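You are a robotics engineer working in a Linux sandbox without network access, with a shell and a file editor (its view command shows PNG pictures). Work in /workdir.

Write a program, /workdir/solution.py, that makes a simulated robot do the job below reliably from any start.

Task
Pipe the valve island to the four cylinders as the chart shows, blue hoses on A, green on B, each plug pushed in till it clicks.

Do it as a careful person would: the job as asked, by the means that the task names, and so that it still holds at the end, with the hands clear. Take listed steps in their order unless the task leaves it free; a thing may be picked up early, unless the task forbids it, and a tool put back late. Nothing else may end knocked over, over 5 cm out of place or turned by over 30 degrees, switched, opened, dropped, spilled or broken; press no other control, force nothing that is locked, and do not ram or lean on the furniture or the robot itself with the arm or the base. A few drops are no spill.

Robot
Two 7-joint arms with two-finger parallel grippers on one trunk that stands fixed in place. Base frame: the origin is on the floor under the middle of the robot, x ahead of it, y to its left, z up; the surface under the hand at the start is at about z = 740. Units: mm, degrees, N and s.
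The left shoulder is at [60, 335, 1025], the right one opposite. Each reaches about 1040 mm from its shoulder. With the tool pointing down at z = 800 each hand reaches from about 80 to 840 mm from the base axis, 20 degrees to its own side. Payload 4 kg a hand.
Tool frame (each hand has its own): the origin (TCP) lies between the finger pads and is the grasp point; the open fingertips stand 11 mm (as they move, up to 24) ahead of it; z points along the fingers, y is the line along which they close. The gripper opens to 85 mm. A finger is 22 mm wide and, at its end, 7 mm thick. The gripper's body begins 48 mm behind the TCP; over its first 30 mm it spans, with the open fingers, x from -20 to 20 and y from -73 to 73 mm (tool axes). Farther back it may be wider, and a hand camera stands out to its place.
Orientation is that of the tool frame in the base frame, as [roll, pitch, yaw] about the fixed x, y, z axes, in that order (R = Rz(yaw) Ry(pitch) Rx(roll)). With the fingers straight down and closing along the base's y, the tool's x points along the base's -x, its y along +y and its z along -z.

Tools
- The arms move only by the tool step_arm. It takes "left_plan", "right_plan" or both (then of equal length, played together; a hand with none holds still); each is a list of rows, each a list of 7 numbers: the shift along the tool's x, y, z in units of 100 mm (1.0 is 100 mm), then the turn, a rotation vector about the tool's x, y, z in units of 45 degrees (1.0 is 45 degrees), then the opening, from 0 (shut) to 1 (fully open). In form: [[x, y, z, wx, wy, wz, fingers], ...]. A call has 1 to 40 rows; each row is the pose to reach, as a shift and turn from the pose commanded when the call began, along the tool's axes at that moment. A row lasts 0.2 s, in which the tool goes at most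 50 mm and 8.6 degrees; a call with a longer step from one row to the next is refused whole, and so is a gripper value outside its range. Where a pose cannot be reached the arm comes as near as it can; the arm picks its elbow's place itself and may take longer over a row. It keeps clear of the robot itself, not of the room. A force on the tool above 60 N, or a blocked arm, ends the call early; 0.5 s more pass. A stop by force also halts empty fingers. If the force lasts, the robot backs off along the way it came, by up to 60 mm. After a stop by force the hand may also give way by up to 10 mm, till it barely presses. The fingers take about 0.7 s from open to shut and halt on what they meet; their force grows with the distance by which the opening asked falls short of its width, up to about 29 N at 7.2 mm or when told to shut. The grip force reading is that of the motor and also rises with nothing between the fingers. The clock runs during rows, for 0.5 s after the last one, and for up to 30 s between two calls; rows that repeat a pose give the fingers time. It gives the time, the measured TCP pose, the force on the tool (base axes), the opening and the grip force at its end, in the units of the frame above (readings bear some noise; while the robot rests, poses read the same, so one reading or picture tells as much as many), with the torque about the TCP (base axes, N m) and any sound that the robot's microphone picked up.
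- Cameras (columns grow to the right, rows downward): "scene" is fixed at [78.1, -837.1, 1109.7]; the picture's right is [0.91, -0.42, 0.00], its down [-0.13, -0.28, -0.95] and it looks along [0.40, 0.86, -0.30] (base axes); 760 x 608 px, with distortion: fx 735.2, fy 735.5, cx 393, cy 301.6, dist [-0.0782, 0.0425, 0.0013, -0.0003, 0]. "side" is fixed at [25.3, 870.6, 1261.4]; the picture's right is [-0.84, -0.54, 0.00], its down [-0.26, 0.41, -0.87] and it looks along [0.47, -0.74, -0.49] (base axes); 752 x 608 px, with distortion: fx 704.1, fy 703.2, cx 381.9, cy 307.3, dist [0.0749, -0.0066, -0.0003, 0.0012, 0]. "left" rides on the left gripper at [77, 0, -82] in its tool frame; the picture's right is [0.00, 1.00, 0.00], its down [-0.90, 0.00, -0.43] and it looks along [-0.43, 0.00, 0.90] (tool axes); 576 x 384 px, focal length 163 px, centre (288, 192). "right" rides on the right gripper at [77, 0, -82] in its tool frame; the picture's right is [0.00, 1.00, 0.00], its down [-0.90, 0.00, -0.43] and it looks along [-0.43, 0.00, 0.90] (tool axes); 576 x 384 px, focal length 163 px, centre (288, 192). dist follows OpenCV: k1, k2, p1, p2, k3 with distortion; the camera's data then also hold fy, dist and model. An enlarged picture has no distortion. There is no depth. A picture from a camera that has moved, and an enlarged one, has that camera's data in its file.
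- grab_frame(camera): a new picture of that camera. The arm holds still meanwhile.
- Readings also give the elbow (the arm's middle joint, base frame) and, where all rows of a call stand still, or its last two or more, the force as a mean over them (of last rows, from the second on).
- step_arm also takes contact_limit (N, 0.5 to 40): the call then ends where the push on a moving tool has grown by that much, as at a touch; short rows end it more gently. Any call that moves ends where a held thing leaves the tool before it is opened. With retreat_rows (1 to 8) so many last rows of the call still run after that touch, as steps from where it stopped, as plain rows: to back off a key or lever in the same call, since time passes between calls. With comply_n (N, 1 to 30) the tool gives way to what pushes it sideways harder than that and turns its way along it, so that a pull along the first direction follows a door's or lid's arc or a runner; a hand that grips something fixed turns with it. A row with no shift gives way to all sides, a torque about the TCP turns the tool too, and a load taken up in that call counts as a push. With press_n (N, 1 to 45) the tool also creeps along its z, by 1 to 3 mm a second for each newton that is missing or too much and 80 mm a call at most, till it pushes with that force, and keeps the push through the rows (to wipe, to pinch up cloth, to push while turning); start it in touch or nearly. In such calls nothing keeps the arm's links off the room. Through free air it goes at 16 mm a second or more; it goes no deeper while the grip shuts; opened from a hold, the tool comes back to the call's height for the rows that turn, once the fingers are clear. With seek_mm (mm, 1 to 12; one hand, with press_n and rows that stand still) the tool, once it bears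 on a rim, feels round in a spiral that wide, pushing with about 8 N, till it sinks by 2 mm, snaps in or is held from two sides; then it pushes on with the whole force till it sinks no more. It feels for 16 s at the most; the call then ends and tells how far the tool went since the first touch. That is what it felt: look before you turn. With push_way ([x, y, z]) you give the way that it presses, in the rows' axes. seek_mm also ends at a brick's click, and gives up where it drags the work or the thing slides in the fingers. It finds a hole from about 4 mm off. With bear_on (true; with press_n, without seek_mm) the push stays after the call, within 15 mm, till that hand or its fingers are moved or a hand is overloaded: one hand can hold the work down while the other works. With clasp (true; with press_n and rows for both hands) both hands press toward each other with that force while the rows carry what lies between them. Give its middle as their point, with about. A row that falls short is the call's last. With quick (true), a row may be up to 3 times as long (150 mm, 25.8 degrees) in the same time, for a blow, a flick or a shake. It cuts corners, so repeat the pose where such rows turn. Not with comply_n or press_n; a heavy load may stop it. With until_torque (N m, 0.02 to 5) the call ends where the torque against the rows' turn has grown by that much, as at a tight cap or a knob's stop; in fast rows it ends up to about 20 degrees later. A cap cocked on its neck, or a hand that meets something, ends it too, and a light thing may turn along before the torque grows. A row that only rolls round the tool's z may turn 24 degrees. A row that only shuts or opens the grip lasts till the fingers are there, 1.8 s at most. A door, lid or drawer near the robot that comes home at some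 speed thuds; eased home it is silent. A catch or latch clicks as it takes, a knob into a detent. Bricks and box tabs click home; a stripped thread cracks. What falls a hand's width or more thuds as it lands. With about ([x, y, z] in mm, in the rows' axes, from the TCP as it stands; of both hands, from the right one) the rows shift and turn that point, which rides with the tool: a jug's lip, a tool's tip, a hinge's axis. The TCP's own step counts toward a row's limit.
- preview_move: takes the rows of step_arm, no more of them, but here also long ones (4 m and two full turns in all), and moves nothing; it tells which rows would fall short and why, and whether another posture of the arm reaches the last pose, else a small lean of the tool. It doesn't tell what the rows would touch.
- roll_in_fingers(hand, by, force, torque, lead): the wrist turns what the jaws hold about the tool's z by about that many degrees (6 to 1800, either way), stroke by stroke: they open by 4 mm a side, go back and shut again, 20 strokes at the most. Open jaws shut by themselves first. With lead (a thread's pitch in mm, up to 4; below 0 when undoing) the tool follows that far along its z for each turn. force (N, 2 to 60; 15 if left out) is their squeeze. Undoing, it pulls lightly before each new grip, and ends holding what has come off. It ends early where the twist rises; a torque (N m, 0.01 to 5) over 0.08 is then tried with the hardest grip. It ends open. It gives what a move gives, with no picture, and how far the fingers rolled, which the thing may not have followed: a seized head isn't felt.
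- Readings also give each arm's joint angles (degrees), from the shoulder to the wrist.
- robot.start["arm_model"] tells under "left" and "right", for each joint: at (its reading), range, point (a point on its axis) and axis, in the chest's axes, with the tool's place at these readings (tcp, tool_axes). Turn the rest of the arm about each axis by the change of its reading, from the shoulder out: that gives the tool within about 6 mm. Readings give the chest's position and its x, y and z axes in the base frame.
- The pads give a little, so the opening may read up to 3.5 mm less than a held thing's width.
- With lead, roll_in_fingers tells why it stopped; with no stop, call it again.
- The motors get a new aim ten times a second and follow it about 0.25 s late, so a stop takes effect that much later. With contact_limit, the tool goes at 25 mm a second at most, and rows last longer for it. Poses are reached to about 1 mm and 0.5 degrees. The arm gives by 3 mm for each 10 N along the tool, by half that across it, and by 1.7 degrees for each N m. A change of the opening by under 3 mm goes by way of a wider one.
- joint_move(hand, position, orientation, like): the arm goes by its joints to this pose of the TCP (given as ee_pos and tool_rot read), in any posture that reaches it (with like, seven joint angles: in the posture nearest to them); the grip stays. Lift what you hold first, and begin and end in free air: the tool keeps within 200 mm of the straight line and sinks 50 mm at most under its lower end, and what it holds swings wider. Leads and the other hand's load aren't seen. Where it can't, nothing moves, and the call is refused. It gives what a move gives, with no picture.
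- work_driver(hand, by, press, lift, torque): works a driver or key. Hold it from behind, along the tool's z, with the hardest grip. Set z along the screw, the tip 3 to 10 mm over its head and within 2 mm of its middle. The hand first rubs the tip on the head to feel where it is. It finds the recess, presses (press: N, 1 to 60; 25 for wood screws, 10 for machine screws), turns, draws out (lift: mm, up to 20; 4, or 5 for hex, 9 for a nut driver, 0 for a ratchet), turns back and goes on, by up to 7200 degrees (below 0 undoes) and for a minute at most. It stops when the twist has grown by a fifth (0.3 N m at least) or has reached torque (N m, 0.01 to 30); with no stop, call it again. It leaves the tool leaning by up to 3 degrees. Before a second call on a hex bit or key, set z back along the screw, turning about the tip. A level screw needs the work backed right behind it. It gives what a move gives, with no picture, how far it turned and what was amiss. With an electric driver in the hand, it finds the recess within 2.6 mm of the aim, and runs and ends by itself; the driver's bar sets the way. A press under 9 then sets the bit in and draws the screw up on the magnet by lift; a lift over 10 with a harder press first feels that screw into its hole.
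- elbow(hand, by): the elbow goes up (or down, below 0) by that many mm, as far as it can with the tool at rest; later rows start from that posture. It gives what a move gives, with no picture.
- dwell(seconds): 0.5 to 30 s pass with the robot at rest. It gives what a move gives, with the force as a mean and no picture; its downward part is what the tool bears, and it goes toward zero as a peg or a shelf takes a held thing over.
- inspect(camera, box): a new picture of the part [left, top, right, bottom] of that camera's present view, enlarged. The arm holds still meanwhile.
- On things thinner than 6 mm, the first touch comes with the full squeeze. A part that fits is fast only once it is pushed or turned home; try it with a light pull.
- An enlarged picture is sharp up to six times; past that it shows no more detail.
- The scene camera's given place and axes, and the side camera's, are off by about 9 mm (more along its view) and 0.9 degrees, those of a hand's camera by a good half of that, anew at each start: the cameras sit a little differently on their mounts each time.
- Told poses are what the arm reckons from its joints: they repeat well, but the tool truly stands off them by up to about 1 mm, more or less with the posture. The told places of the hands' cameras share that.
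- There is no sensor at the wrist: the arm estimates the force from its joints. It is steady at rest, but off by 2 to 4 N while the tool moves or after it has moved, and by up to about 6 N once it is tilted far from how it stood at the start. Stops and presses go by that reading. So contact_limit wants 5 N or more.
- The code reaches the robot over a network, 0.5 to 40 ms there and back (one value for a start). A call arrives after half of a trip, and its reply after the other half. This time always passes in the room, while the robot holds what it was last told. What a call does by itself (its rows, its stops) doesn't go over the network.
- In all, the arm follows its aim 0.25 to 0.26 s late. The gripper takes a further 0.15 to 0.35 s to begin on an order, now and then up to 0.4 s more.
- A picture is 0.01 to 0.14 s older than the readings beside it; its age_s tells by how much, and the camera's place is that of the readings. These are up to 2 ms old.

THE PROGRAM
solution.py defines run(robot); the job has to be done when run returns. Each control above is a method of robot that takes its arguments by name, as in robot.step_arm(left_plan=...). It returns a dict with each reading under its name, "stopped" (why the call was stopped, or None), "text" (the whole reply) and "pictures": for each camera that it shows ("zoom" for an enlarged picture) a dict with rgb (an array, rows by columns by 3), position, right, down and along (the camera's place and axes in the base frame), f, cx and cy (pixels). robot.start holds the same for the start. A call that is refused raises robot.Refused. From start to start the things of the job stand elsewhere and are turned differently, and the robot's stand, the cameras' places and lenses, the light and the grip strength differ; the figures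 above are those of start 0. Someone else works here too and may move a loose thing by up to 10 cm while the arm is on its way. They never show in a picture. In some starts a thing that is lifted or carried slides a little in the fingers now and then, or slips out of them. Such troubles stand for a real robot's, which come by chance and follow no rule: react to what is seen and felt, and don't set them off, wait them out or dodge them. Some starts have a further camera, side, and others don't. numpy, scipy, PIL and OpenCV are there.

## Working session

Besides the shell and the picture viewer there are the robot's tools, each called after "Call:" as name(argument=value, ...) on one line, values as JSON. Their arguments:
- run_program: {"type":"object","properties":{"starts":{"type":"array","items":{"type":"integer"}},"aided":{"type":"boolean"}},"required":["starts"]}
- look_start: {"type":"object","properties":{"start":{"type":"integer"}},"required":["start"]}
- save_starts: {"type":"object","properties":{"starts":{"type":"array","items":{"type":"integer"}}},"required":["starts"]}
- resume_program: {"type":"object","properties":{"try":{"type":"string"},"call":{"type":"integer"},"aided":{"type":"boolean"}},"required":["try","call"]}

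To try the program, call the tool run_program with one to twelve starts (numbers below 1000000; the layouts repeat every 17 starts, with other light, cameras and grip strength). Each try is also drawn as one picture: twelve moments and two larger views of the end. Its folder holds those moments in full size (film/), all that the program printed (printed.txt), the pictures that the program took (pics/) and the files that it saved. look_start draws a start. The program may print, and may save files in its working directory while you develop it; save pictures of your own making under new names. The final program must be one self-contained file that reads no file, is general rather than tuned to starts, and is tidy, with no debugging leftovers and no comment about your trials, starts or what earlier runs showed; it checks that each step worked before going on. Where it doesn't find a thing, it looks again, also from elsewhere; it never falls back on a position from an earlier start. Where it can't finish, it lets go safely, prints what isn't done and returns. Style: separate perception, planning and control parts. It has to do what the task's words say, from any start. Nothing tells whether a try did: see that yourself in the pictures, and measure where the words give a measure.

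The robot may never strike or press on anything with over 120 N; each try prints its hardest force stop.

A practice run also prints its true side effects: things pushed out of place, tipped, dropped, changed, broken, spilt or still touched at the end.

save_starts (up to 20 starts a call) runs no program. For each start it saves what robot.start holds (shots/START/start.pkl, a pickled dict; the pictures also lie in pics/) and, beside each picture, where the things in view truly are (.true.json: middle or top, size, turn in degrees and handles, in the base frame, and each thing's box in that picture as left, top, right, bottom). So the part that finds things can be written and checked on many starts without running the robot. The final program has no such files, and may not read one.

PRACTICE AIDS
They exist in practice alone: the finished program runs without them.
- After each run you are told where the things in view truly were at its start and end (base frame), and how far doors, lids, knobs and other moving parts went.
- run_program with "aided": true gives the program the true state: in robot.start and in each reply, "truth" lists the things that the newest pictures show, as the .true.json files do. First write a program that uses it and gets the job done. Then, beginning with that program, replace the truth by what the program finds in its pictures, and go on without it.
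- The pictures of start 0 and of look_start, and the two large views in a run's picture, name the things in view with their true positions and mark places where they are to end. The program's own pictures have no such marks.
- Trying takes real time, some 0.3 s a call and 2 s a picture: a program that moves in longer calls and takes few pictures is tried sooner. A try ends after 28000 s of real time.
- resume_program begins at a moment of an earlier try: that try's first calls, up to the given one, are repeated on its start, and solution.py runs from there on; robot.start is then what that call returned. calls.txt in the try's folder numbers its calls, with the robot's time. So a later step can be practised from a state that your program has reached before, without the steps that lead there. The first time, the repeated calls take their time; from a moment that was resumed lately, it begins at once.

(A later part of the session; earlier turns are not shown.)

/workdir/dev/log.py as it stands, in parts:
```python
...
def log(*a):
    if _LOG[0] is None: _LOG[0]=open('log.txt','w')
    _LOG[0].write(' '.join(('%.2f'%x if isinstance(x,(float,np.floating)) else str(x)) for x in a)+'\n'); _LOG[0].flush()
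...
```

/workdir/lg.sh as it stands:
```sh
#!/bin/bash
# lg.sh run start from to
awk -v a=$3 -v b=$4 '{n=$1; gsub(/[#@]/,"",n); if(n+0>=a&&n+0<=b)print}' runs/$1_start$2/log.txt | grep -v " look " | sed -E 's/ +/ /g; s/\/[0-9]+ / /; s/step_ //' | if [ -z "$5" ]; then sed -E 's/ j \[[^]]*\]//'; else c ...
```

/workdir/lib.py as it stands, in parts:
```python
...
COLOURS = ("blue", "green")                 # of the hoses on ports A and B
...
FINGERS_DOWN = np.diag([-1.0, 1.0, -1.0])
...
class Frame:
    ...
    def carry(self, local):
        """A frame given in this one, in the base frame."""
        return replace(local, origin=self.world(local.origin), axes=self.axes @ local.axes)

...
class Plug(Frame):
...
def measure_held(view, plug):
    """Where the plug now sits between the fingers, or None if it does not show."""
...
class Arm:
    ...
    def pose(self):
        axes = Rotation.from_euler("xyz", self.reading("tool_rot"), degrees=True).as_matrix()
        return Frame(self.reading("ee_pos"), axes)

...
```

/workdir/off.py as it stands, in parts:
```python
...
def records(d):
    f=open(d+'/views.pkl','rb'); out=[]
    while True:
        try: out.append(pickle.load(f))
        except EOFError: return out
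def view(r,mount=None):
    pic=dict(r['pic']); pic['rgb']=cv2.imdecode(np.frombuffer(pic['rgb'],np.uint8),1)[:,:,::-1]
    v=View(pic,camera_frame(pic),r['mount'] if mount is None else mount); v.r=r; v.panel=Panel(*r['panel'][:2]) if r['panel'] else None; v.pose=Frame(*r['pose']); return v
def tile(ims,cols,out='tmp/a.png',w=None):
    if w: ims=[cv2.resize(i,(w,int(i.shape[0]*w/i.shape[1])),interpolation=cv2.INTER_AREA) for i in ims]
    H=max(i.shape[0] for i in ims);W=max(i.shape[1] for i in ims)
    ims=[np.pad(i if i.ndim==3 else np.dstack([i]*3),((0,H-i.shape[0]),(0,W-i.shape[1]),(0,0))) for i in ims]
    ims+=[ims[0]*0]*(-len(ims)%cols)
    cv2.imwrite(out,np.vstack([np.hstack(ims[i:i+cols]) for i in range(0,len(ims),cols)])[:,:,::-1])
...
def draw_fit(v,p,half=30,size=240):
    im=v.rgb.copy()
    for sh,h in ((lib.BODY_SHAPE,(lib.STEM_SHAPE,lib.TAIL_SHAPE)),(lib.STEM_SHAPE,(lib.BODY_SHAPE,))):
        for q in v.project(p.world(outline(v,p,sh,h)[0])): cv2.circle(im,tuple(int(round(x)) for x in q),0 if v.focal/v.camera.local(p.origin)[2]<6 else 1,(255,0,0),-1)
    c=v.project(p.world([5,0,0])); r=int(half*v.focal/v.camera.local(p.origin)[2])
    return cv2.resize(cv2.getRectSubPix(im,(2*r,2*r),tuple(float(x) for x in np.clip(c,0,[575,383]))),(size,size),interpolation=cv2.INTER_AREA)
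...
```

Call:
run_program(starts=[6,16,2,0,3,4,11,12], aided=true)

```text
start 6: the program ran to its end; ended at 814 s after 554 calls; force stops 0; side effects: none; picture: runs/011_start6/film.png
truly, at the start (base frame, mm): blue air hose middle [284.0, 124.0, 743.0]; blue hose plug middle [270.0, 311.0, 747.0], turned 1.0 degrees; blue hose plug middle [274.0, -62.0, 747.0], turned 1.0 degrees; green air hose middle [342.0, 132.0, 743.0]; green hose plug middle [312.0, 316.0, 747.0], turned 6.0 degrees; green hose plug middle [348.0, -55.0, 747.0], turned 6.0 degrees; blue air hose middle [396.0, 123.0, 743.0]; blue hose plug middle [384.0, 310.0, 747.0], turned 0.0 degrees; blue hose plug middle [384.0, -63.0, 747.0], turned 0.0 degrees; green air hose middle [461.0, 115.0, 743.0]; green hose plug middle [443.0, 301.0, 747.0], turned 2.0 degrees; green hose plug middle [454.0, -72.0, 747.0], turned 2.0 degrees; blue air hose middle [309.0, -368.0, 745.0]; blue hose plug middle [361.0, -190.0, 747.0], turned -34.0 degrees; blue hose plug middle [283.0, -555.0, 747.0], turned -1.0 degrees; green air hose middle [305.0, -309.0, 745.0]
truly, at the end (base frame, mm): blue air hose middle [377.0, 45.0, 774.0]; blue hose plug middle [476.0, 93.0, 786.0], turned -90.0 degrees; blue hose plug middle [476.0, -5.0, 786.0], turned 90.0 degrees; green air hose middle [377.0, 17.0, 772.0]; green hose plug middle [476.0, 64.0, 786.0], turned -91.0 degrees; green hose plug middle [476.0, -35.0, 786.0], turned 90.0 degrees; blue air hose middle [400.0, 57.0, 774.0]; blue hose plug middle [476.0, 180.0, 786.0], turned -90.0 degrees; blue hose plug middle [476.0, -65.0, 786.0], turned 91.0 degrees; green air hose middle [400.0, 28.0, 772.0]; green hose plug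 middle [476.0, 150.0, 786.0], turned -90.0 degrees; green hose plug middle [476.0, -95.0, 786.0], turned 89.0 degrees; blue air hose middle [378.0, -245.0, 771.0]; blue hose plug middle [476.0, -185.0, 786.0], turned -90.0 degrees; blue hose plug middle [476.0, -283.0, 786.0], turned 90.0 degrees; green air hose middle [379.0, -256.0, 773.0]
open []

start 16: the program ran to its end; ended at 763 s after 537 calls; force stops 0; side effects: none; picture: runs/011_start16/film.png
truly, at the start (base frame, mm): blue air hose middle [374.0, 238.0, 743.0]; blue hose plug middle [387.0, 424.0, 747.0], turned -8.0 degrees; blue hose plug middle [338.0, 54.0, 747.0], turned -8.0 degrees; green air hose middle [572.0, 360.0, 747.0]; green hose plug middle [562.0, 546.0, 747.0], turned 5.0 degrees; green hose plug middle [540.0, 177.0, 748.0], turned -2.0 degrees; blue air hose middle [512.0, 327.0, 743.0]; blue hose plug middle [512.0, 514.0, 747.0], turned -4.0 degrees; blue hose plug middle [488.0, 142.0, 747.0], turned -4.0 degrees; green air hose middle [567.0, 259.0, 743.0]; green hose plug middle [543.0, 443.0, 747.0], turned -3.0 degrees; green hose plug middle [565.0, 73.0, 747.0], turned -1.0 degrees; blue air hose middle [383.0, -197.0, 743.0]; blue hose plug middle [345.0, -14.0, 747.0], turned 8.0 degrees; blue hose plug middle [398.0, -384.0, 747.0], turned 8.0 degrees; green air hose middle [427.0, -173.0, 743.0]
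truly, at the end (base frame, mm): blue air hose middle [477.0, 194.0, 773.0]; blue hose plug middle [576.0, 243.0, 786.0], turned -89.0 degrees; blue hose plug middle [576.0, 145.0, 786.0], turned 91.0 degrees; green air hose middle [478.0, 172.0, 767.0]; green hose plug middle [576.0, 213.0, 786.0], turned -90.0 degrees; green hose plug middle [576.0, 115.0, 786.0], turned 91.0 degrees; blue air hose middle [503.0, 204.0, 773.0]; blue hose plug middle [576.0, 330.0, 786.0], turned -89.0 degrees; blue hose plug middle [576.0, 85.0, 786.0], turned 91.0 degrees; green air hose middle [499.0, 177.0, 774.0]; green hose plug middle [576.0, 300.0, 786.0], turned -89.0 degrees; green hose plug middle [576.0, 55.0, 786.0], turned 88.0 degrees; blue air hose middle [477.0, -82.0, 771.0]; blue hose plug middle [576.0, -35.0, 786.0], turned -91.0 degrees; blue hose plug middle [576.0, -133.0, 786.0], turned 89.0 degrees; green air hose middle [478.0, -112.0, 769.0]
open []

start 2: the program ran to its end; ended at 1397 s after 1036 calls; force stops 0; side effects: air blue2 hose v on the floor; air blue2 hose c on the floor; picture: runs/011_start2/film.png
truly, at the start (base frame, mm): blue air hose middle [450.0, 245.0, 743.0]; blue hose plug middle [420.0, 429.0, 747.0], turned 6.0 degrees; blue hose plug middle [456.0, 58.0, 747.0], turned 6.0 degrees; green air hose middle [408.0, 125.0, 743.0]; green hose plug middle [396.0, 311.0, 747.0], turned 0.0 degrees; green hose plug middle [395.0, -62.0, 747.0], turned 0.0 degrees; blue air hose middle [616.0, 267.0, 743.0]; blue hose plug middle [596.0, 453.0, 747.0], turned 0.0 degrees; blue hose plug middle [626.0, 79.0, 747.0], turned 7.0 degrees; green air hose middle [603.0, 229.0, 745.0]; green hose plug middle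 [669.0, 405.0, 747.0], turned -34.0 degrees; green hose plug middle [571.0, 45.0, 747.0], turned 6.0 degrees; blue air hose middle [426.0, -137.0, 745.0]; blue hose plug middle [385.0, 46.0, 747.0], turned 11.0 degrees; blue hose plug middle [448.0, -323.0, 747.0], turned 12.0 degrees; green air hose middle [495.0, -259.0, 743.0]
truly, at the end (base frame, mm): blue air hose middle [549.0, 157.0, 774.0]; blue hose plug middle [625.0, 280.0, 786.0], turned -89.0 degrees; blue hose plug middle [626.0, 35.0, 786.0], turned 90.0 degrees; green air hose middle [528.0, 94.0, 775.0]; green hose plug middle [625.0, 163.0, 786.0], turned -89.0 degrees; green hose plug middle [625.0, 65.0, 786.0], turned 91.0 degrees; blue air hose middle [228.0, 374.0, 7.0]; blue hose plug middle [321.0, 222.0, 7.0], turned -178.0 degrees; blue hose plug middle [81.0, 489.0, 7.0], turned -117.0 degrees; green air hose middle [549.0, 129.0, 772.0]; green hose plug middle [626.0, 250.0, 786.0], turned -88.0 degrees; green hose plug middle [626.0, 6.0, 786.0], turned 88.0 degrees; blue air hose middle [553.0, -147.0, 773.0]; blue hose plug middle [626.0, -25.0, 786.0], turned -89.0 degrees; blue hose plug middle [625.0, -269.0, 786.0], turned 91.0 degrees; green air hose middle [527.0, -164.0, 768.0]
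open [(4, 2)]

start 0: the program ran to its end; ended at 794 s after 548 calls; force stops 0; side effects: none; picture: runs/011_start0/film.png
truly, at the start (base frame, mm): blue air hose middle [398.0, 330.0, 743.0]; blue hose plug middle [399.0, 514.0, 747.0], turned 3.0 degrees; blue hose plug middle [346.0, 153.0, 747.0], turned -14.0 degrees; green air hose middle [389.0, 310.0, 745.0]; green hose plug middle [334.0, 488.0, 747.0], turned 16.0 degrees; green hose plug middle [411.0, 125.0, 747.0], turned 8.0 degrees; blue air hose middle [448.0, 266.0, 743.0]; blue hose plug middle [436.0, 453.0, 747.0], turned 0.0 degrees; blue hose plug middle [436.0, 80.0, 747.0], turned 0.0 degrees; green air hose middle [519.0, 251.0, 743.0]; green hose plug middle [541.0, 436.0, 747.0], turned -18.0 degrees; green hose plug middle [483.0, 67.0, 747.0], turned -9.0 degrees; blue air hose middle [318.0, -58.0, 743.0]; blue hose plug middle [289.0, 127.0, 747.0], turned 3.0 degrees; blue hose plug middle [326.0, -245.0, 747.0], turned 6.0 degrees; green air hose middle [371.0, -146.0, 743.0]
truly, at the end (base frame, mm): blue air hose middle [426.0, 195.0, 777.0]; blue hose plug middle [526.0, 243.0, 786.0], turned -91.0 degrees; blue hose plug middle [526.0, 145.0, 786.0], turned 90.0 degrees; green air hose middle [428.0, 169.0, 773.0]; green hose plug middle [526.0, 213.0, 786.0], turned -89.0 degrees; green hose plug middle [526.0, 115.0, 786.0], turned 90.0 degrees; blue air hose middle [450.0, 207.0, 773.0]; blue hose plug middle [526.0, 330.0, 786.0], turned -90.0 degrees; blue hose plug middle [526.0, 85.0, 786.0], turned 91.0 degrees; green air hose middle [450.0, 179.0, 771.0]; green hose plug middle [526.0, 300.0, 786.0], turned -90.0 degrees; green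 hose plug middle [526.0, 56.0, 786.0], turned 88.0 degrees; blue air hose middle [426.0, -84.0, 777.0]; blue hose plug middle [526.0, -35.0, 786.0], turned -90.0 degrees; blue hose plug middle [526.0, -133.0, 786.0], turned 90.0 degrees; green air hose middle [428.0, -113.0, 767.0]
open []

start 3: the program ran to its end; ended at 882 s after 602 calls; force stops 0; side effects: none; picture: runs/011_start3/film.png
truly, at the start (base frame, mm): blue air hose middle [343.0, 209.0, 745.0]; blue hose plug middle [327.0, 392.0, 747.0], turned 6.0 degrees; blue hose plug middle [308.0, 27.0, 747.0], turned -11.0 degrees; green air hose middle [327.0, 111.0, 743.0]; green hose plug middle [289.0, 292.0, 747.0], turned 8.0 degrees; green hose plug middle [319.0, -73.0, 747.0], turned -6.0 degrees; blue air hose middle [406.0, 226.0, 743.0]; blue hose plug middle [372.0, 410.0, 747.0], turned 7.0 degrees; blue hose plug middle [417.0, 39.0, 747.0], turned 7.0 degrees; green air hose middle [465.0, 238.0, 743.0]; green hose plug middle [419.0, 420.0, 747.0], turned 10.0 degrees; green hose plug middle [487.0, 53.0, 747.0], turned 10.0 degrees; blue air hose middle [338.0, -249.0, 743.0]; blue hose plug middle [335.0, -62.0, 747.0], turned -4.0 degrees; blue hose plug middle [318.0, -435.0, 747.0], turned -3.0 degrees; green air hose middle [379.0, -190.0, 743.0]
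truly, at the end (base frame, mm): blue air hose middle [427.0, 146.0, 771.0]; blue hose plug middle [526.0, 193.0, 786.0], turned -91.0 degrees; blue hose plug middle [526.0, 95.0, 786.0], turned 90.0 degrees; green air hose middle [427.0, 115.0, 773.0]; green hose plug middle [526.0, 163.0, 786.0], turned -90.0 degrees; green hose plug middle [526.0, 65.0, 786.0], turned 91.0 degrees; blue air hose middle [450.0, 157.0, 774.0]; blue hose plug middle [526.0, 280.0, 786.0], turned -90.0 degrees; blue hose plug middle [526.0, 35.0, 786.0], turned 90.0 degrees; green air hose middle [451.0, 128.0, 772.0]; green hose plug middle [526.0, 250.0, 786.0], turned -90.0 degrees; green hose plug middle [526.0, 5.0, 786.0], turned 90.0 degrees; blue air hose middle [427.0, -134.0, 773.0]; blue hose plug middle [526.0, -85.0, 786.0], turned -90.0 degrees; blue hose plug middle [526.0, -183.0, 786.0], turned 91.0 degrees; green air hose middle [427.0, -166.0, 770.0]
open []

start 4: the program ran to its end; ended at 839 s after 570 calls; force stops 0; side effects: none; picture: runs/011_start4/film.png
truly, at the start (base frame, mm): blue air hose middle [394.0, 332.0, 743.0]; blue hose plug middle [399.0, 519.0, 747.0], turned -6.0 degrees; blue hose plug middle [365.0, 148.0, 747.0], turned -5.0 degrees; green air hose middle [348.0, 246.0, 743.0]; green hose plug middle [349.0, 430.0, 747.0], turned 1.0 degrees; green hose plug middle [297.0, 69.0, 747.0], turned -16.0 degrees; blue air hose middle [443.0, 249.0, 743.0]; blue hose plug middle [439.0, 436.0, 747.0], turned -3.0 degrees; blue hose plug middle [422.0, 63.0, 747.0], turned -3.0 degrees; green air hose middle [524.0, 276.0, 743.0]; green hose plug middle [523.0, 463.0, 747.0], turned -4.0 degrees; green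 hose plug middle [500.0, 90.0, 747.0], turned -4.0 degrees; blue air hose middle [384.0, -120.0, 743.0]; blue hose plug middle [376.0, 67.0, 747.0], turned -1.0 degrees; blue hose plug middle [368.0, -306.0, 747.0], turned -1.0 degrees; green air hose middle [501.0, -247.0, 745.0]
truly, at the end (base frame, mm): blue air hose middle [427.0, 195.0, 771.0]; blue hose plug middle [526.0, 243.0, 786.0], turned -90.0 degrees; blue hose plug middle [526.0, 145.0, 786.0], turned 89.0 degrees; green air hose middle [426.0, 166.0, 773.0]; green hose plug middle [526.0, 213.0, 786.0], turned -90.0 degrees; green hose plug middle [526.0, 115.0, 786.0], turned 90.0 degrees; blue air hose middle [450.0, 207.0, 774.0]; blue hose plug middle [526.0, 330.0, 786.0], turned -90.0 degrees; blue hose plug middle [526.0, 85.0, 786.0], turned 91.0 degrees; green air hose middle [449.0, 178.0, 771.0]; green hose plug middle [525.0, 300.0, 786.0], turned -89.0 degrees; green hose plug middle [526.0, 56.0, 786.0], turned 88.0 degrees; blue air hose middle [427.0, -83.0, 769.0]; blue hose plug middle [526.0, -34.0, 786.0], turned -92.0 degrees; blue hose plug middle [526.0, -133.0, 786.0], turned 89.0 degrees; green air hose middle [427.0, -113.0, 772.0]
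open []

start 11: the program ran to its end; ended at 1401 s after 1001 calls; force stops 0; side effects: air blue1 hose v on the floor; air blue1 hose c on the floor; air green3 hose is still touched; picture: runs/011_start11/film.png
truly, at the start (base frame, mm): blue air hose middle [434.0, 324.0, 745.0]; blue hose plug middle [401.0, 509.0, 747.0], turned -1.0 degrees; blue hose plug middle [468.0, 139.0, 747.0], turned 15.0 degrees; green air hose middle [317.0, 277.0, 743.0]; green hose plug middle [265.0, 457.0, 747.0], turned 12.0 degrees; green hose plug middle [345.0, 93.0, 747.0], turned 12.0 degrees; blue air hose middle [390.0, 303.0, 743.0]; blue hose plug middle [363.0, 488.0, 747.0], turned 4.0 degrees; blue hose plug middle [392.0, 116.0, 747.0], turned 4.0 degrees; green air hose middle [452.0, 261.0, 743.0]; green hose plug middle [488.0, 444.0, 747.0], turned -24.0 degrees; green hose plug middle [430.0, 74.0, 747.0], turned 2.0 degrees; blue air hose middle [291.0, -177.0, 745.0]; blue hose plug middle [218.0, -11.0, 747.0], turned 28.0 degrees; blue hose plug middle [292.0, -358.0, 747.0], turned -6.0 degrees; green air hose middle [274.0, -83.0, 743.0]
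truly, at the end (base frame, mm): blue air hose middle [222.0, 255.0, 4.0]; blue hose plug middle [296.0, 364.0, 7.0], turned -11.0 degrees; blue hose plug middle [117.0, 332.0, 7.0], turned -153.0 degrees; green air hose middle [378.0, 168.0, 766.0]; green hose plug middle [476.0, 213.0, 786.0], turned -91.0 degrees; green hose plug middle [476.0, 115.0, 786.0], turned 90.0 degrees; blue air hose middle [395.0, 208.0, 778.0]; blue hose plug middle [476.0, 330.0, 786.0], turned 92.0 degrees; blue hose plug middle [476.0, 85.0, 786.0], turned -92.0 degrees; green air hose middle [400.0, 179.0, 771.0]; green hose plug middle [476.0, 299.0, 786.0], turned -88.0 degrees; green hose plug middle [476.0, 56.0, 786.0], turned 88.0 degrees; blue air hose middle [398.0, -96.0, 776.0]; blue hose plug middle [476.0, 25.0, 786.0], turned -90.0 degrees; blue hose plug middle [476.0, -220.0, 786.0], turned 89.0 degrees; green air hose middle [353.0, 47.0, 774.0]
DEV CRASH   if not self.note(self.robot.step_arm(**plan, **options)):
                     ~~~~~~~~~~~~~~~~~~~^^^^^^^^^^^^^^^^^^^
  File "solution.py", line 1519, in g
    if r.get('t',0)>_TMAX: raise TimeoutError('dev limit')
                           ^^^^^^^^^^^^^^^^^^^^^^^^^^^^^^^
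TimeoutError: dev limit

start 12: the program ran to its end; ended at 868 s after 606 calls; force stops 0; side effects: none; picture: runs/011_start12/film.png
truly, at the start (base frame, mm): blue air hose middle [423.0, 202.0, 743.0]; blue hose plug middle [400.0, 388.0, 747.0], turned 3.0 degrees; blue hose plug middle [422.0, 15.0, 747.0], turned 3.0 degrees; green air hose middle [616.0, 164.0, 743.0]; green hose plug middle [596.0, 351.0, 747.0], turned -1.0 degrees; green hose plug middle [617.0, -23.0, 747.0], turned 1.0 degrees; blue air hose middle [520.0, 255.0, 743.0]; blue hose plug middle [521.0, 442.0, 747.0], turned -4.0 degrees; blue hose plug middle [495.0, 70.0, 747.0], turned -4.0 degrees; green air hose middle [624.0, 243.0, 745.0]; green hose plug middle [619.0, 430.0, 747.0], turned -1.0 degrees; green hose plug middle [594.0, 60.0, 747.0], turned -8.0 degrees; blue air hose middle [457.0, -231.0, 743.0]; blue hose plug middle [433.0, -46.0, 747.0], turned 4.0 degrees; blue hose plug middle [458.0, -418.0, 747.0], turned 4.0 degrees; green air hose middle [529.0, -249.0, 743.0]
truly, at the end (base frame, mm): blue air hose middle [526.0, 195.0, 776.0]; blue hose plug middle [625.0, 243.0, 786.0], turned -90.0 degrees; blue hose plug middle [626.0, 145.0, 786.0], turned 90.0 degrees; green air hose middle [547.0, 179.0, 777.0]; green hose plug middle [625.0, 300.0, 786.0], turned -89.0 degrees; green hose plug middle [626.0, 56.0, 786.0], turned 88.0 degrees; blue air hose middle [551.0, 199.0, 772.0]; blue hose plug middle [625.0, 330.0, 786.0], turned -89.0 degrees; blue hose plug middle [626.0, 85.0, 786.0], turned 90.0 degrees; green air hose middle [526.0, 173.0, 773.0]; green hose plug middle [625.0, 213.0, 786.0], turned -91.0 degrees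; green hose plug middle [626.0, 115.0, 786.0], turned 93.0 degrees; blue air hose middle [521.0, -108.0, 768.0]; blue hose plug middle [626.0, -35.0, 786.0], turned -90.0 degrees; blue hose plug middle [602.0, -204.0, 750.0], turned 85.0 degrees; green air hose middle [527.0, -115.0, 772.0]
open [(10, 12)]
```

```bash
cd /workdir; python3 sum.py 011
```

```text
011_start0 t794 [r10] 7 [i6] 1 [i30] 6 [i12] 0 5 3 [i12] 4 2 [r-15] 9 STOP#333 15 [i6] 11 13 shiftT@423 8 STOP#471 14 10 12 BAD [('b', -1, 0, 6), ('b', -1, 2, 4), ('b', -1, 10, 12), ('g', -1, 1, 7), ('g', -1, 3, 5), ('g', -1, 11, 13)]
011_start2 t1397 7 [i18r-25] 1 6 [i-18] 0 shiftT@215 [i24] 5 STOP#258 FAIL3@258 3 no-choose_start@289 no-choose_start@292 no-choose_start@295 no-choose_start@298 no-choose_start@301 no-choose_start@309 shiftT@325 no-choose_start@328 J#338 no-choose_start@348 no-choose_start@351 J#361 no-choose_start@371 no-choose_start@374 J#384 no-choose_start@394 shiftT@409 no-choose_start@412 no-choose_start@420 no-choose_start@423 no-choose_start@431 no-choose_start@434 no-choose_start@442 shiftT@457 [i12] shiftT@478 no-choose_start@481 no-choose_start@484 no-choose_start@487 no-choose_start@490 no-choose_start@493 no-choose_start@496 shiftT@511 no-choose_start@514 no-choose_start@519 no-choose_start@522 no-choose_start@527 no-choose_start@530 no-choose_start@535 shiftT@550 [r-15] 9 STOP#603 FAIL15@603 shiftF@623 shiftF@632 shiftF@641 [i24] shiftT@669 15 11 13 8 14 no-choose_start@805 no-choose_start@808 no-choose_start@811 no-choose_start@814
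011_start3 t882 [r10] 7 [i24] 1 6 0 4 2 [i-12] shiftT@259 5 3 [r-20] STOP#339 FAIL8@339 9 [i12] FAIL15@391 STOP#417 15 [r-25] 8 STOP#474 14 STOP#501 11 13 10 12 BAD [('b', -1, 0, 6), ('b', -1, 2, 4), ('b', -1, 10, 12), ('g', -1, 1, 7), ('g', -1, 3, 5), ('g', -1, 11, 13)]
011_start4 t839 [r15] 7 [i6] 1 6 [i12] 0 no-choose_start@174 4 [i36] 2 STOP#249 5 3 [i-24r-10] 8 14 9 [i12] 15 10 STOP#445 12 no-find_tube@471 shiftF@471 no-find_tube@474 shiftF@474 no-find_tube@477 shiftF@477 no-find_tube@489 shiftF@489 shiftT@501 11 13 BAD [('b', -1, 0, 6), ('b', -1, 2, 4), ('b', -1, 10, 12), ('g', -1, 1, 7), ('g', -1, 3, 5), ('g', -1, 11, 13)]
011_start6 t814 [r20] 7 [i18] 1 [i12] 6 0 5 STOP#224 3 STOP#255 4 STOP#283 2 shiftT@319 [r-20] 9 15 8 [i36] 14 10 [i24] 12 [i-6] STOP#500 11 [r-10] 13 BAD [('b', -1, 0, 6), ('b', -1, 2, 4), ('b', -1, 10, 12), ('g', -1, 1, 7), ('g', -1, 3, 5), ('g', -1, 11, 13)]
011_start11 t1399 7 [i6r-15] 1 [r30] STOP#131 FAIL6@131 [r30] STOP#149 FAIL6@149 5 3 shiftT@222 shiftT@255 STOP#277 6 [i24p-8] 0 no-choose_start@317 no-choose_start@320 no-choose_start@323 no-choose_start@326 no-choose_start@329 no-choose_start@332 shiftT@347 no-choose_start@350 no-choose_start@353 no-choose_start@356 no-choose_start@359 no-choose_start@362 no-choose_start@365 shiftT@380 no-choose_start@383 no-choose_start@386 no-choose_start@389 no-choose_start@392 no-choose_start@395 no-choose_start@398 shiftT@413 4 2 9 15 8 14 11 no-free_ends@615 no-free_ends@618 no-free_ends@621 no-free_ends@624 shiftF@628 shiftT@640 no-free_ends@643 no-free_ends@646 no-free_ends@649 no-free_ends@652 shiftT@664 no-free_ends@667 no-free_ends@670 no-free_ends@673 no-free_ends@676 shiftF@680 shiftF@684 shiftT@696 no-free_ends@699 no-free_ends@702 no-free_ends@705 no-free_ends@708 shiftT@720 no-free_ends@723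 no-free_ends@726
011_start12 t868 [r30] 7 shiftT@109 [i-12] shiftT@137 1 [i-30r15p10] 5 3 6 0 4 2 8 [i12r10] 14 [r-25] 9 [i12] 15 10 12 SOUND#526 shiftT@529 [i-24] STOP#552 11 13 BAD [('b', -1, 0, 6), ('b', -1, 2, 4), ('b', -1, 10), ('g', -1, 1, 7), ('g', -1, 3, 5), ('g', -1, 11, 13)]
011_start16 t763 [r25] 7 shiftT@109 1 6 0 [i24] 5 3 4 2 8 [i30] 14 9 15 11 13 10 12 BAD [('b', -1, 0, 6), ('b', -1, 2, 4), ('b', -1, 10, 12), ('g', -1, 1, 7), ('g', -1, 3, 5), ('g', -1, 11, 13)]
```

```bash
cd /workdir && grep -h "stopped" runs/011_*/log.txt | grep -v CONTACT | sed -E 's/ +/ /g; s/ j \[[^]]*\]//' | cut -c1-260 | head -40; python3 - <<'E'
from off import *
R=records('runs/011_start0'); T=R[-2]['truth']; T=T['things'] if isinstance(T,dict) else T
print(T[0])
E
```

```text
 #333 step_ r t485/495 [ 516.8 -250.1 806.1] [-180 -3 -180] F [-2.4 -0.9 -1.3] g 15.30 stopped in row 2 (right hand): it sank and bears again, or is held from two sides
 #471 step_ r t697/685 [ 521.8 -221.2 806.2] [ 178 -7 -179] F [-0.7 -0.2 -0.4] g 15.30 snap stopped in row 2 (right hand): it sank and bears again, or is held from two sides
 #131 step_ l t196/201 [447.2 114. 776.8] [150 0 98] F [-0.4 2.4 0.8] g 0.00 stopped in row 1 (left hand): the held thing left the tool
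 #149 step_ l t225/229 [449.4 113.6 775.2] [150 0 100] F [1.4 1.7 0.1] g 0.00 stopped in row 1 (left hand): the held thing left the tool
 #277 step_ l t442/473 [472.5 85.7 802.2] [180 -5 180] F [-1.4 -1. 0.1] g 15.20 snap stopped in row 2 (left hand): it sank and bears again, or is held from two sides
 #552 step_ r t806/837 [620.6 -64.8 805.1] [-180 -3 -179] F [ 1.2 -0.7 0.8] g 15.20 snap stopped in row 2 (right hand): it sank and bears again, or is held from two sides
 #258 step_ l t396/395 [380. 312.1 816. ] [-180 0 -69] F [-1.6 -0.6 1. ] g 0.00 stopped in row 2 (left hand): the held thing left the tool
 #603 step_ r t839/845 [ 537.5 -349. 814.6] [-180 0 114] F [-1.8 -0.6 0.8] g 0.00 stopped in row 2 (right hand): the held thing left the tool
 #339 step_ r t495/475 [ 489.3 -127.4 798.9] [-160 0 -98] F [ 0.9 -0.1 -1.7] g 0.00 stopped in row 2 (right hand): the held thing left the tool
 #417 step_ r t615/591 [ 517. -299.5 806.5] [-180 -5 180] F [-1.6 0.8 -1. ] g 15.10 stopped in row 2 (right hand): it sank and bears again, or is held from two sides
 #474 step_ r t696/662 [ 520.5 -270.2 806. ] [ 180 -3 -179] F [-1.8 -1. -1.1] g 15.10 snap stopped in row 2 (right hand): it sank and bears again, or is held from two sides
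 #501 step_ r t734/696 [ 519.4 -114.8 806.4] [-179 -4 -180] F [ 1. -0.6 -0.3] g 15.10 snap stopped in row 2 (right hand): it sank and bears again, or is held from two sides
 #249 step_ l t395/394 [520.1 114.8 804.7] [177 -5 179] F [-2.8 -2.5 0.2] g 15.30 snap stopped in row 2 (left hand): it sank and bears again, or is held from two sides
 #445 step_ r t678/677 [ 516.4 -132.9 806. ] [-179 -4 -179] F [-0.3 1.2 0.2] g 15.30 stopped in row 2 (right hand): it sank and bears again, or is held from two sides
 #224 step_ l t342/353 [468.9 64.2 806.8] [180 -6 178] F [-0.6 1.1 -1.1] g 15.20 stopped in row 2 (left hand): it sank and bears again, or is held from two sides
 #255 step_ l t394/408 [467.7 -4.8 805.2] [179 -4 180] F [-1.1 1.8 -1.8] g 15.20 stopped in row 2 (left hand): it sank and bears again, or is held from two sides
 #283 step_ l t432/456 [467.5 93.2 807.4] [ 180 -4 -180] F [ 0. -0.5 -0.7] g 15.20 stopped in row 2 (left hand): it sank and bears again, or is held from two sides
 #500 step_ r t751/780 [ 466.8 -214.4 805.6] [-179 -4 179] F [-3.1 -0.5 -0.2] g 15.20 stopped in row 2 (right hand): it sank and bears again, or is held from two sides
{'name': 'blue air hose', 'centre': [426.0, 195.0, 777.0], 'corners': [[373.0, 222.0, 770.0], [371.0, 176.0, 771.0], [506.0, 145.0, 786.0], [506.0, 243.0, 786.0]], 'top_z': 786.0}
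```

```bash
cd /workdir && ./lg.sh 011 6 212 232; ./lg.sh 011 6 248 258;  ./lg.sh 011 6 276 286; echo; ./lg.sh 011 6 180 196; echo; ./lg.sh 010 6 70 90
```

```text
 #213 l t309 [298.2 247.7 817.2] [180 0 -88] F [-0.8 1.2 -0.3] g 21.60 
 #214 l t311 [298.5 247. 781.7] [180 0 -88] F [-1.4 1.6 -0.9] g 21.60 
 #215 l t312 [298.8 247.4 765.5] [-180 0 -88] F [-0.5 0.3 0.1] g 21.60 
 #216 l t313 [298.8 247.3 765.6] [-180 0 -88] F [-1.3 0.6 0. ] g 15.20 
@216 take True (15.20,[ 0.1 -0.5 -0.6],in 0,roll 0 pitch -0)
@217 take_plug g<-3.0 -0.5 18.1 h179.9 p-0.5> 
 #218 l t317 [298.2 247.8 830.5] [-180 0 -88] F [-0.2 0.6 -2.6] g 15.20 
 #219 l t320 [441.4 63.3 804.9] [-180 0 -180] F [-0.7 0.5 0.1] g 15.20 
 #220 l t322 [448.6 63.5 804.5] [ 180 -1 -180] F [-0.9 0.7 -1. ] g 15.20 
@221 line_up (g<-3.1 -0.1 18.1 h179.8 p-1.3>,<-0.1 173.1 45.9 h0.0 p0.0>) (g<-3.0 -0.5 18.1 h179.9 p-0.5>,3)
 #222 l t323 [454. 63.7 804.4] [ 180 -1 -180] F [-0.3 0.8 -1. ] g 15.20 
 #223 l t325 [459. 63.4 805.2] [180 -1 180] F [0.5 2.4 1.4] g 15.20 stopped in row 5 (left hand): CONTACT
 #224 l t342 [468.9 64.2 806.8] [180 -6 178] F [-0.6 1.1 -1.1] g 15.20 stopped in row 2 (left hand): it sank and bears again, or is held from two sides
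@224 enter True 
 #225 l t344 [469.3 64.3 807. ] [180 -6 177] F [-2.5 0.7 -2.2] g 15.20 stopped in row 6 (left hand): CONTACT
 #226 l t345 [468.9 64.2 806.7] [180 -6 178] F [ 6.4 -1.5 -4.1] g 15.20 
 #227 l t347 [470.1 64.3 807. ] [180 -7 177] F [-1.6 0.6 -1.9] g 15.20 stopped in row 9 (left hand): CONTACT
 #228 l t349 [469.5 64.3 806.6] [180 -5 178] F [ 6.6 -0.8 -4.6] g 15.20 
 #229 l t352 [472.9 64.4 805.9] [179 -8 177] F [-1.5 1.4 -0.8] g 15.20 snap stopped in row 11 (left hand): CONTACT
 #230 l t353 [472.7 64.5 805.8] [179 -7 177] F [ 6.1 0.3 -2.8] g 15.20 
 #231 l t354 [472.8 64.5 805.9] [179 -8 177] F [ 2.6 1.4 -1.4] g 15.20 
@231 push_home True 
 #232 l t355 [470.6 64. 805.8] [179 -8 177] F [-0.5 0.5 -1.6] g 19.60 
@248 take_plug b<-3.4 0.3 17.9 h-179.6 p-1.1> 
 #249 l t377 [275.1 -55. 831.6] [-180 0 90] F [ 0.3 1.8 -1.8] g 15.20 
 #250 l t381 [440.8 -4.7 803.6] [-180 -1 -179] F [ 0.5 0.4 -1.1] g 15.20 
 #251 l t382 [448.2 -5.2 804.5] [-180 -1 -180] F [ 0.6 0.1 -1.4] g 15.20 
@252 line_up (b<-3.6 0.0 17.7 h-179.7 p-2.1>,<0.0 105.1 46.0 h0.0 p0.0>) (b<-3.4 0.3 17.9 h-179.6 p-1.1>,4)
 #253 l t383 [453. -4.8 804.9] [-180 -2 -180] F [-0.4 0.7 -1.9] g 15.20 
 #254 l t385 [458.5 -4.5 805.2] [180 -2 180] F [-0.3 1.3 -0.8] g 15.20 stopped in row 6 (left hand): CONTACT
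 #255 l t394 [467.7 -4.8 805.2] [179 -4 180] F [-1.1 1.8 -1.8] g 15.20 stopped in row 2 (left hand): it sank and bears again, or is held from two sides
@255 enter True 
 #256 l t396 [470.8 -4.8 805.7] [179 -4 180] F [-0.4 2.2 -2.9] g 15.20 snap stopped in row 7 (left hand): CONTACT
 #257 l t397 [470.4 -4.7 805.3] [ 179 -3 -180] F [ 5.9 1.6 -4.7] g 15.20 
 #258 l t398 [470.5 -4.7 805.4] [179 -4 180] F [ 3.3 2.5 -3. ] g 15.20 
@258 push_home True 
@276 take_plug b<-2.7 -0.1 19.1 h-179.8 p-0.0> 
 #277 l t422 [268.6 259.2 831.2] [175 0 -80] F [-0.1 0.8 -0.9] g 15.20 
 #278 l t426 [442.2 92.1 804.4] [ 180 0 -180] F [-1.6 0.6 -0.2] g 15.20 
 #279 l t427 [448.1 93.9 805.7] [ 180 0 -180] F [-1.6 0.3 -0.2] g 15.20 
@280 line_up (b<-2.8 -0.1 18.9 h-179.9 p-0.9>,<-0.1 202.9 45.9 h0.0 p0.0>) (b<-2.7 -0.1 19.1 h-179.8 p-0.0>,2)
 #281 l t428 [453.9 93.5 805.8] [-180 -1 -180] F [-1.6 0.5 0.2] g 15.20 
 #282 l t430 [459.1 93.3 806.2] [ 180 -1 -180] F [-0.3 0.7 1.3] g 15.20 stopped in row 5 (left hand): CONTACT
 #283 l t432 [467.5 93.2 807.4] [ 180 -4 -180] F [ 0. -0.5 -0.7] g 15.20 stopped in row 2 (left hand): it sank and bears again, or is held from two sides
@283 enter True 
 #284 l t434 [468.3 93.3 807.5] [180 -4 180] F [-1. 0.4 -1.2] g 15.20 stopped in row 6 (left hand): CONTACT
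 #285 l t436 [467.9 93.2 807.2] [180 -3 180] F [ 6.6 -0.9 -2. ] g 15.20 
 #286 l t438 [471.5 93.3 807. ] [179 -4 180] F [-1. 0.9 -0.3] g 15.20 snap stopped in row 10 (left hand): CONTACT

 #181 l t269 [ 357.7 -128.2 865.8] [-180 0 96] F [-1.4 0.8 -0.8] g 21.60 
 #184 l t270 [347.9 -51. 861.8] [180 0 94] F [-0.8 1.2 -0.4] g 21.60 
@185 examine (g<-137.2 58.9 6.5 h-84.4 p-0.0>,#182) 
 #187 l t272 [347.7 -47.9 817.1] [-180 0 96] F [-1.2 0.7 -0.9] g 21.60 
 #188 l t274 [347.6 -48.4 781.8] [-180 0 96] F [-0.2 -0.2 -0.4] g 21.60 
 #189 l t275 [347.8 -47.9 764.3] [-180 0 96] F [ 0. -0.5 -1.1] g 21.60 
 #190 l t276 [347.5 -48.1 765.2] [180 0 96] F [-0.2 -0.4 -1.5] g 15.20 
@190 take True (15.20,[-0.1 -0.3 -0.2],in 0,roll 0 pitch -0)
@191 take_plug g<-3.3 0.3 18.0 h-179.2 p-0.7> 
 #192 l t280 [347.5 -47.5 831.2] [180 0 96] F [-0.6 1.9 -1.3] g 15.20 
 #193 l t283 [441.1 -35.1 804.1] [-180 -1 -179] F [ 0.1 -0.6 -1.3] g 15.20 
 #194 l t285 [448.6 -35.3 804.4] [ 180 -1 -179] F [-0.1 1.1 -1.1] g 15.20 
@195 line_up (g<-3.2 0.1 18.0 h-179.4 p-1.8>,<-0.1 75.4 45.9 h0.0 p0.0>) (g<-3.3 0.3 18.0 h-179.2 p-0.7>,5)
 #196 l t286 [453.8 -35.5 804.9] [ 180 -2 -179] F [-1.8 1.2 -2.2] g 15.20 

 #70 l t105 [453.9 -67.7 861.4] [180 0 92] F [0.1 0.8 0.2] g 21.20 
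@71 examine (g<-30.9 41.8 6.5 h-88.0 p0.0>,#68) 
 #73 l t107 [428.9 -66.5 816. ] [160 0 92] F [-0.3 0.6 -2.1] g 21.20 
 #74 l t109 [441.3 -65.2 783.7] [160 0 92] F [-1.6 1.1 -2.2] g 21.20 
 #75 l t110 [446.5 -65.9 768.5] [160 0 92] F [-1.9 1.5 -1.8] g 21.20 
 #76 l t112 [446.5 -65.9 768.5] [160 0 92] F [-2.1 1.5 -2. ] g 13.60 
@76 take True (13.60,[-0.5 0.2 -0.9],in 0,roll 20 pitch 0)
 #77 l t116 [441.7 -94.3 809. ] [180 0 180] F [-0.6 0.8 -2.5] g 13.60 
 #78 l t117 [448.8 -94.5 809.7] [-180 0 -180] F [-1.6 0.4 -1.3] g 13.60 
@79 line_up (g<-2.8 0.0 22.9 h-179.7 p-0.8>,<0.1 15.2 46.1 h-0.0 p-0.0>) (g<-2.5 0.0 23.0 h179.9 p0.0>,7)
 #80 l t118 [454.1 -95.3 808.9] [ 180 -1 -180] F [-1.7 1.5 -1.2] g 13.60 
 #81 l t120 [461.5 -94.8 809.3] [ 180 -1 -180] F [-4.6 2.6 0. ] g 13.60 
@81 enter True 
 #82 l t123 [471.4 -94.8 809.4] [ 180 -2 -180] F [-3.2 2.1 -1.7] g 13.60 snap stopped in row 10 (left hand): CONTACT
 #83 l t124 [471. -94.7 809.1] [-180 -1 -180] F [ 5.4 -1. -5.4] g 13.60 
 #84 l t125 [471. -94.6 809.2] [-180 -1 -180] F [ 2.1 0.3 -3.9] g 13.60 
@84 push_home True 
 #85 l t127 [471. -94.6 809.2] [-180 -1 -180] F [-1.1 2.2 -1.3] g 19.10 
 #86 l t128 [469.1 -94.7 863.3] [-180 -1 -180] F [ 0. 1.6 -0.6] g 19.10 
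@86 seat True 7
 #88 l t130 [ 401.9 108.9 1089.9] [ 180 0 -180] F [-0.6 0.3 -0.8] g 21.20 
@89 survey Scene#89(10 plugs,6 paired) 
@89 free_ends ((-14.95,g<-73.0 321.8 6.5 h68.5 p0.0>)) 
```

```bash
cd /workdir && cat > t6.py <<'E'
import sys,glob,re,numpy as np
np.set_printoptions(precision=2,suppress=True,linewidth=200)
def arr(s): return np.array([float(x) for x in s.split()])
def P(l):
    a=re.findall(r'\[([^]]*)\]',l); return arr(a[0]),arr(a[2])
for run in sys.argv[1:]:
  for d in sorted(glob.glob('runs/%s_*'%run)):
    L=[l for l in open(d+'/log.txt').read().splitlines() if ' look ' not in l]
    rows={'l':[],'r':[]}
    for i,l in enumerate(L):
        if ' take True' in l: short=arr(re.findall(r'\[([^]]*)\]',l)[0])[2]
        if ' line_up (' in l and '(None' not in l:
            h=re.findall(r'<([^>]*)>',l); a=arr(re.sub('[hp]','',h[0])); b=arr(re.sub('[hp]','',h[2]))
            (p0,f0),(p1,f1),(p2,f2)=P(L[i-1]),P(L[i+1]),P(L[i+2])
            rows[L[i+1].split()[2]].append([a[2]-b[2],a[4],short,*(p2-p1)[1:],*(f2-f1),'CONTACT' in L[i+2]])
    for k,r in rows.items():
        if r: print(d[5:],k,len(r),np.mean(r,0))
E
echo "dheldz pitch short dy dz dFx dFy dFz contact"; python3 t6.py 009 010 011
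```

```text
dheldz pitch short dy dz dFx dFy dFz contact
009_start1 l 1 [-0.2 -1.2 -0.1  0.1  1.1 -3.   0.3  0.9  0. ]
009_start7 l 7 [-0.3  -0.64 -0.2  -0.37  0.47 -3.63  0.79  0.36  0.  ]
010_start1 l 8 [ 0.02 -0.28 -0.11  0.04  0.13 -4.15  0.64  1.41  0.  ]
010_start1 r 8 [-0.04 -0.32 -0.2   0.17  0.09 -3.91 -0.7   0.56  0.  ]
010_start10 l 8 [ 0.1  -0.69 -0.18  0.25  0.44 -4.5   0.96  0.92  0.  ]
010_start10 r 8 [-0.12 -1.02 -0.14  0.1   0.64 -4.15 -0.91  1.66  0.  ]
010_start16 l 8 [-0.09 -0.89 -0.05  0.17  0.49 -3.04 -0.65  0.93  0.  ]
010_start16 r 8 [ 0.06 -0.79 -0.27  0.08  0.25 -4.38 -0.51  0.58  0.  ]
010_start2 l 8 [-0.04 -0.56 -0.12  0.03  0.   -3.84  0.98  1.69  0.  ]
010_start2 r 8 [ 0.05 -0.46 -0.05 -0.06  0.49 -3.45  0.06  0.84  0.  ]
010_start6 l 8 [-0.13 -0.55 -0.05  0.34  0.54 -3.84  1.08  1.35  0.  ]
010_start6 r 7 [-0.11 -1.01 -0.33  0.01  0.46 -3.27 -0.8   1.4   0.  ]
010_start9 l 8 [-0.12 -0.3  -0.07  0.    0.2  -3.34  1.    0.47  0.  ]
010_start9 r 8 [-0.28 -0.21 -0.12 -0.19  0.4  -3.74  0.15  0.86  0.  ]
011_start0 l 8 [-0.1  -0.9  -0.25  0.14  0.41 -3.55  1.02  1.23  0.  ]
011_start0 r 8 [-0.09 -1.39  0.08 -0.09  0.65 -2.65 -0.44  0.65  0.25]
011_start11 l 8 [-0.06 -0.64 -0.06  0.2  -0.3  -3.39  0.09  0.53  0.12]
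011_start11 r 5 [-0.06 -1.18  0.04 -0.12  0.08 -4.64  0.22  1.92  0.  ]
011_start12 l 8 [-0.07 -0.24  0.08  0.45  0.36 -3.92  0.88  1.76  0.  ]
011_start12 r 8 [-0.09 -0.8  -0.32  0.1   0.28 -3.45 -0.67  1.46  0.12]
011_start16 l 8 [-0.09 -0.91 -0.18 -0.27  0.49 -3.96  1.96  1.76  0.  ]
011_start16 r 8 [-0.17 -1.26 -0.05  0.19  0.4  -3.8  -1.68  1.25  0.  ]
011_start2 l 6 [-0.05 -0.42 -0.08  0.2   0.33 -3.43  0.53  0.63  0.  ]
011_start2 r 8 [-0.02 -1.48 -0.16  0.01  0.04 -4.18 -0.24  1.76  0.  ]
011_start3 l 8 [-0.05 -0.94 -0.05  0.01  0.06 -3.64  1.62  1.35  0.  ]
011_start3 r 8 [-0.11 -1.09 -0.28  0.05  0.49 -2.04 -0.46  1.31  0.5 ]
011_start4 l 8 [-0.07 -1.14 -0.04  0.26  0.35 -3.17  0.09  1.21  0.12]
011_start4 r 8 [-0.07 -1.1  -0.21  0.2   0.76 -3.35 -0.99  2.39  0.12]
011_start6 l 8 [-0.09 -1.44 -0.29  0.2   0.63 -2.39  1.3   1.93  0.38]
011_start6 r 8 [ 0.01 -0.92 -0.25  0.05  0.81 -3.69 -0.45  1.42  0.12]
```

```bash
cd /workdir && cat > t7.py <<'E'
from off import *
ims=[]
for d,ns in (('011_start6',(221,252,280)),('011_start3',(414,471,498))):
    R={r['n']:r for r in records('runs/'+d)}
    for n in ns:
        v=view(R[n]); 
        for c in COLOURS:
            p=measure_held(v,v.pose.carry(Plug(np.array([-3,0,18.1]),FINGERS_DOWN,c)))
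            if p: ims.append(draw_fit(v,p,36,400)); break
tile(ims,3)
E
python3 t7.py
```

```text
(no output)
```

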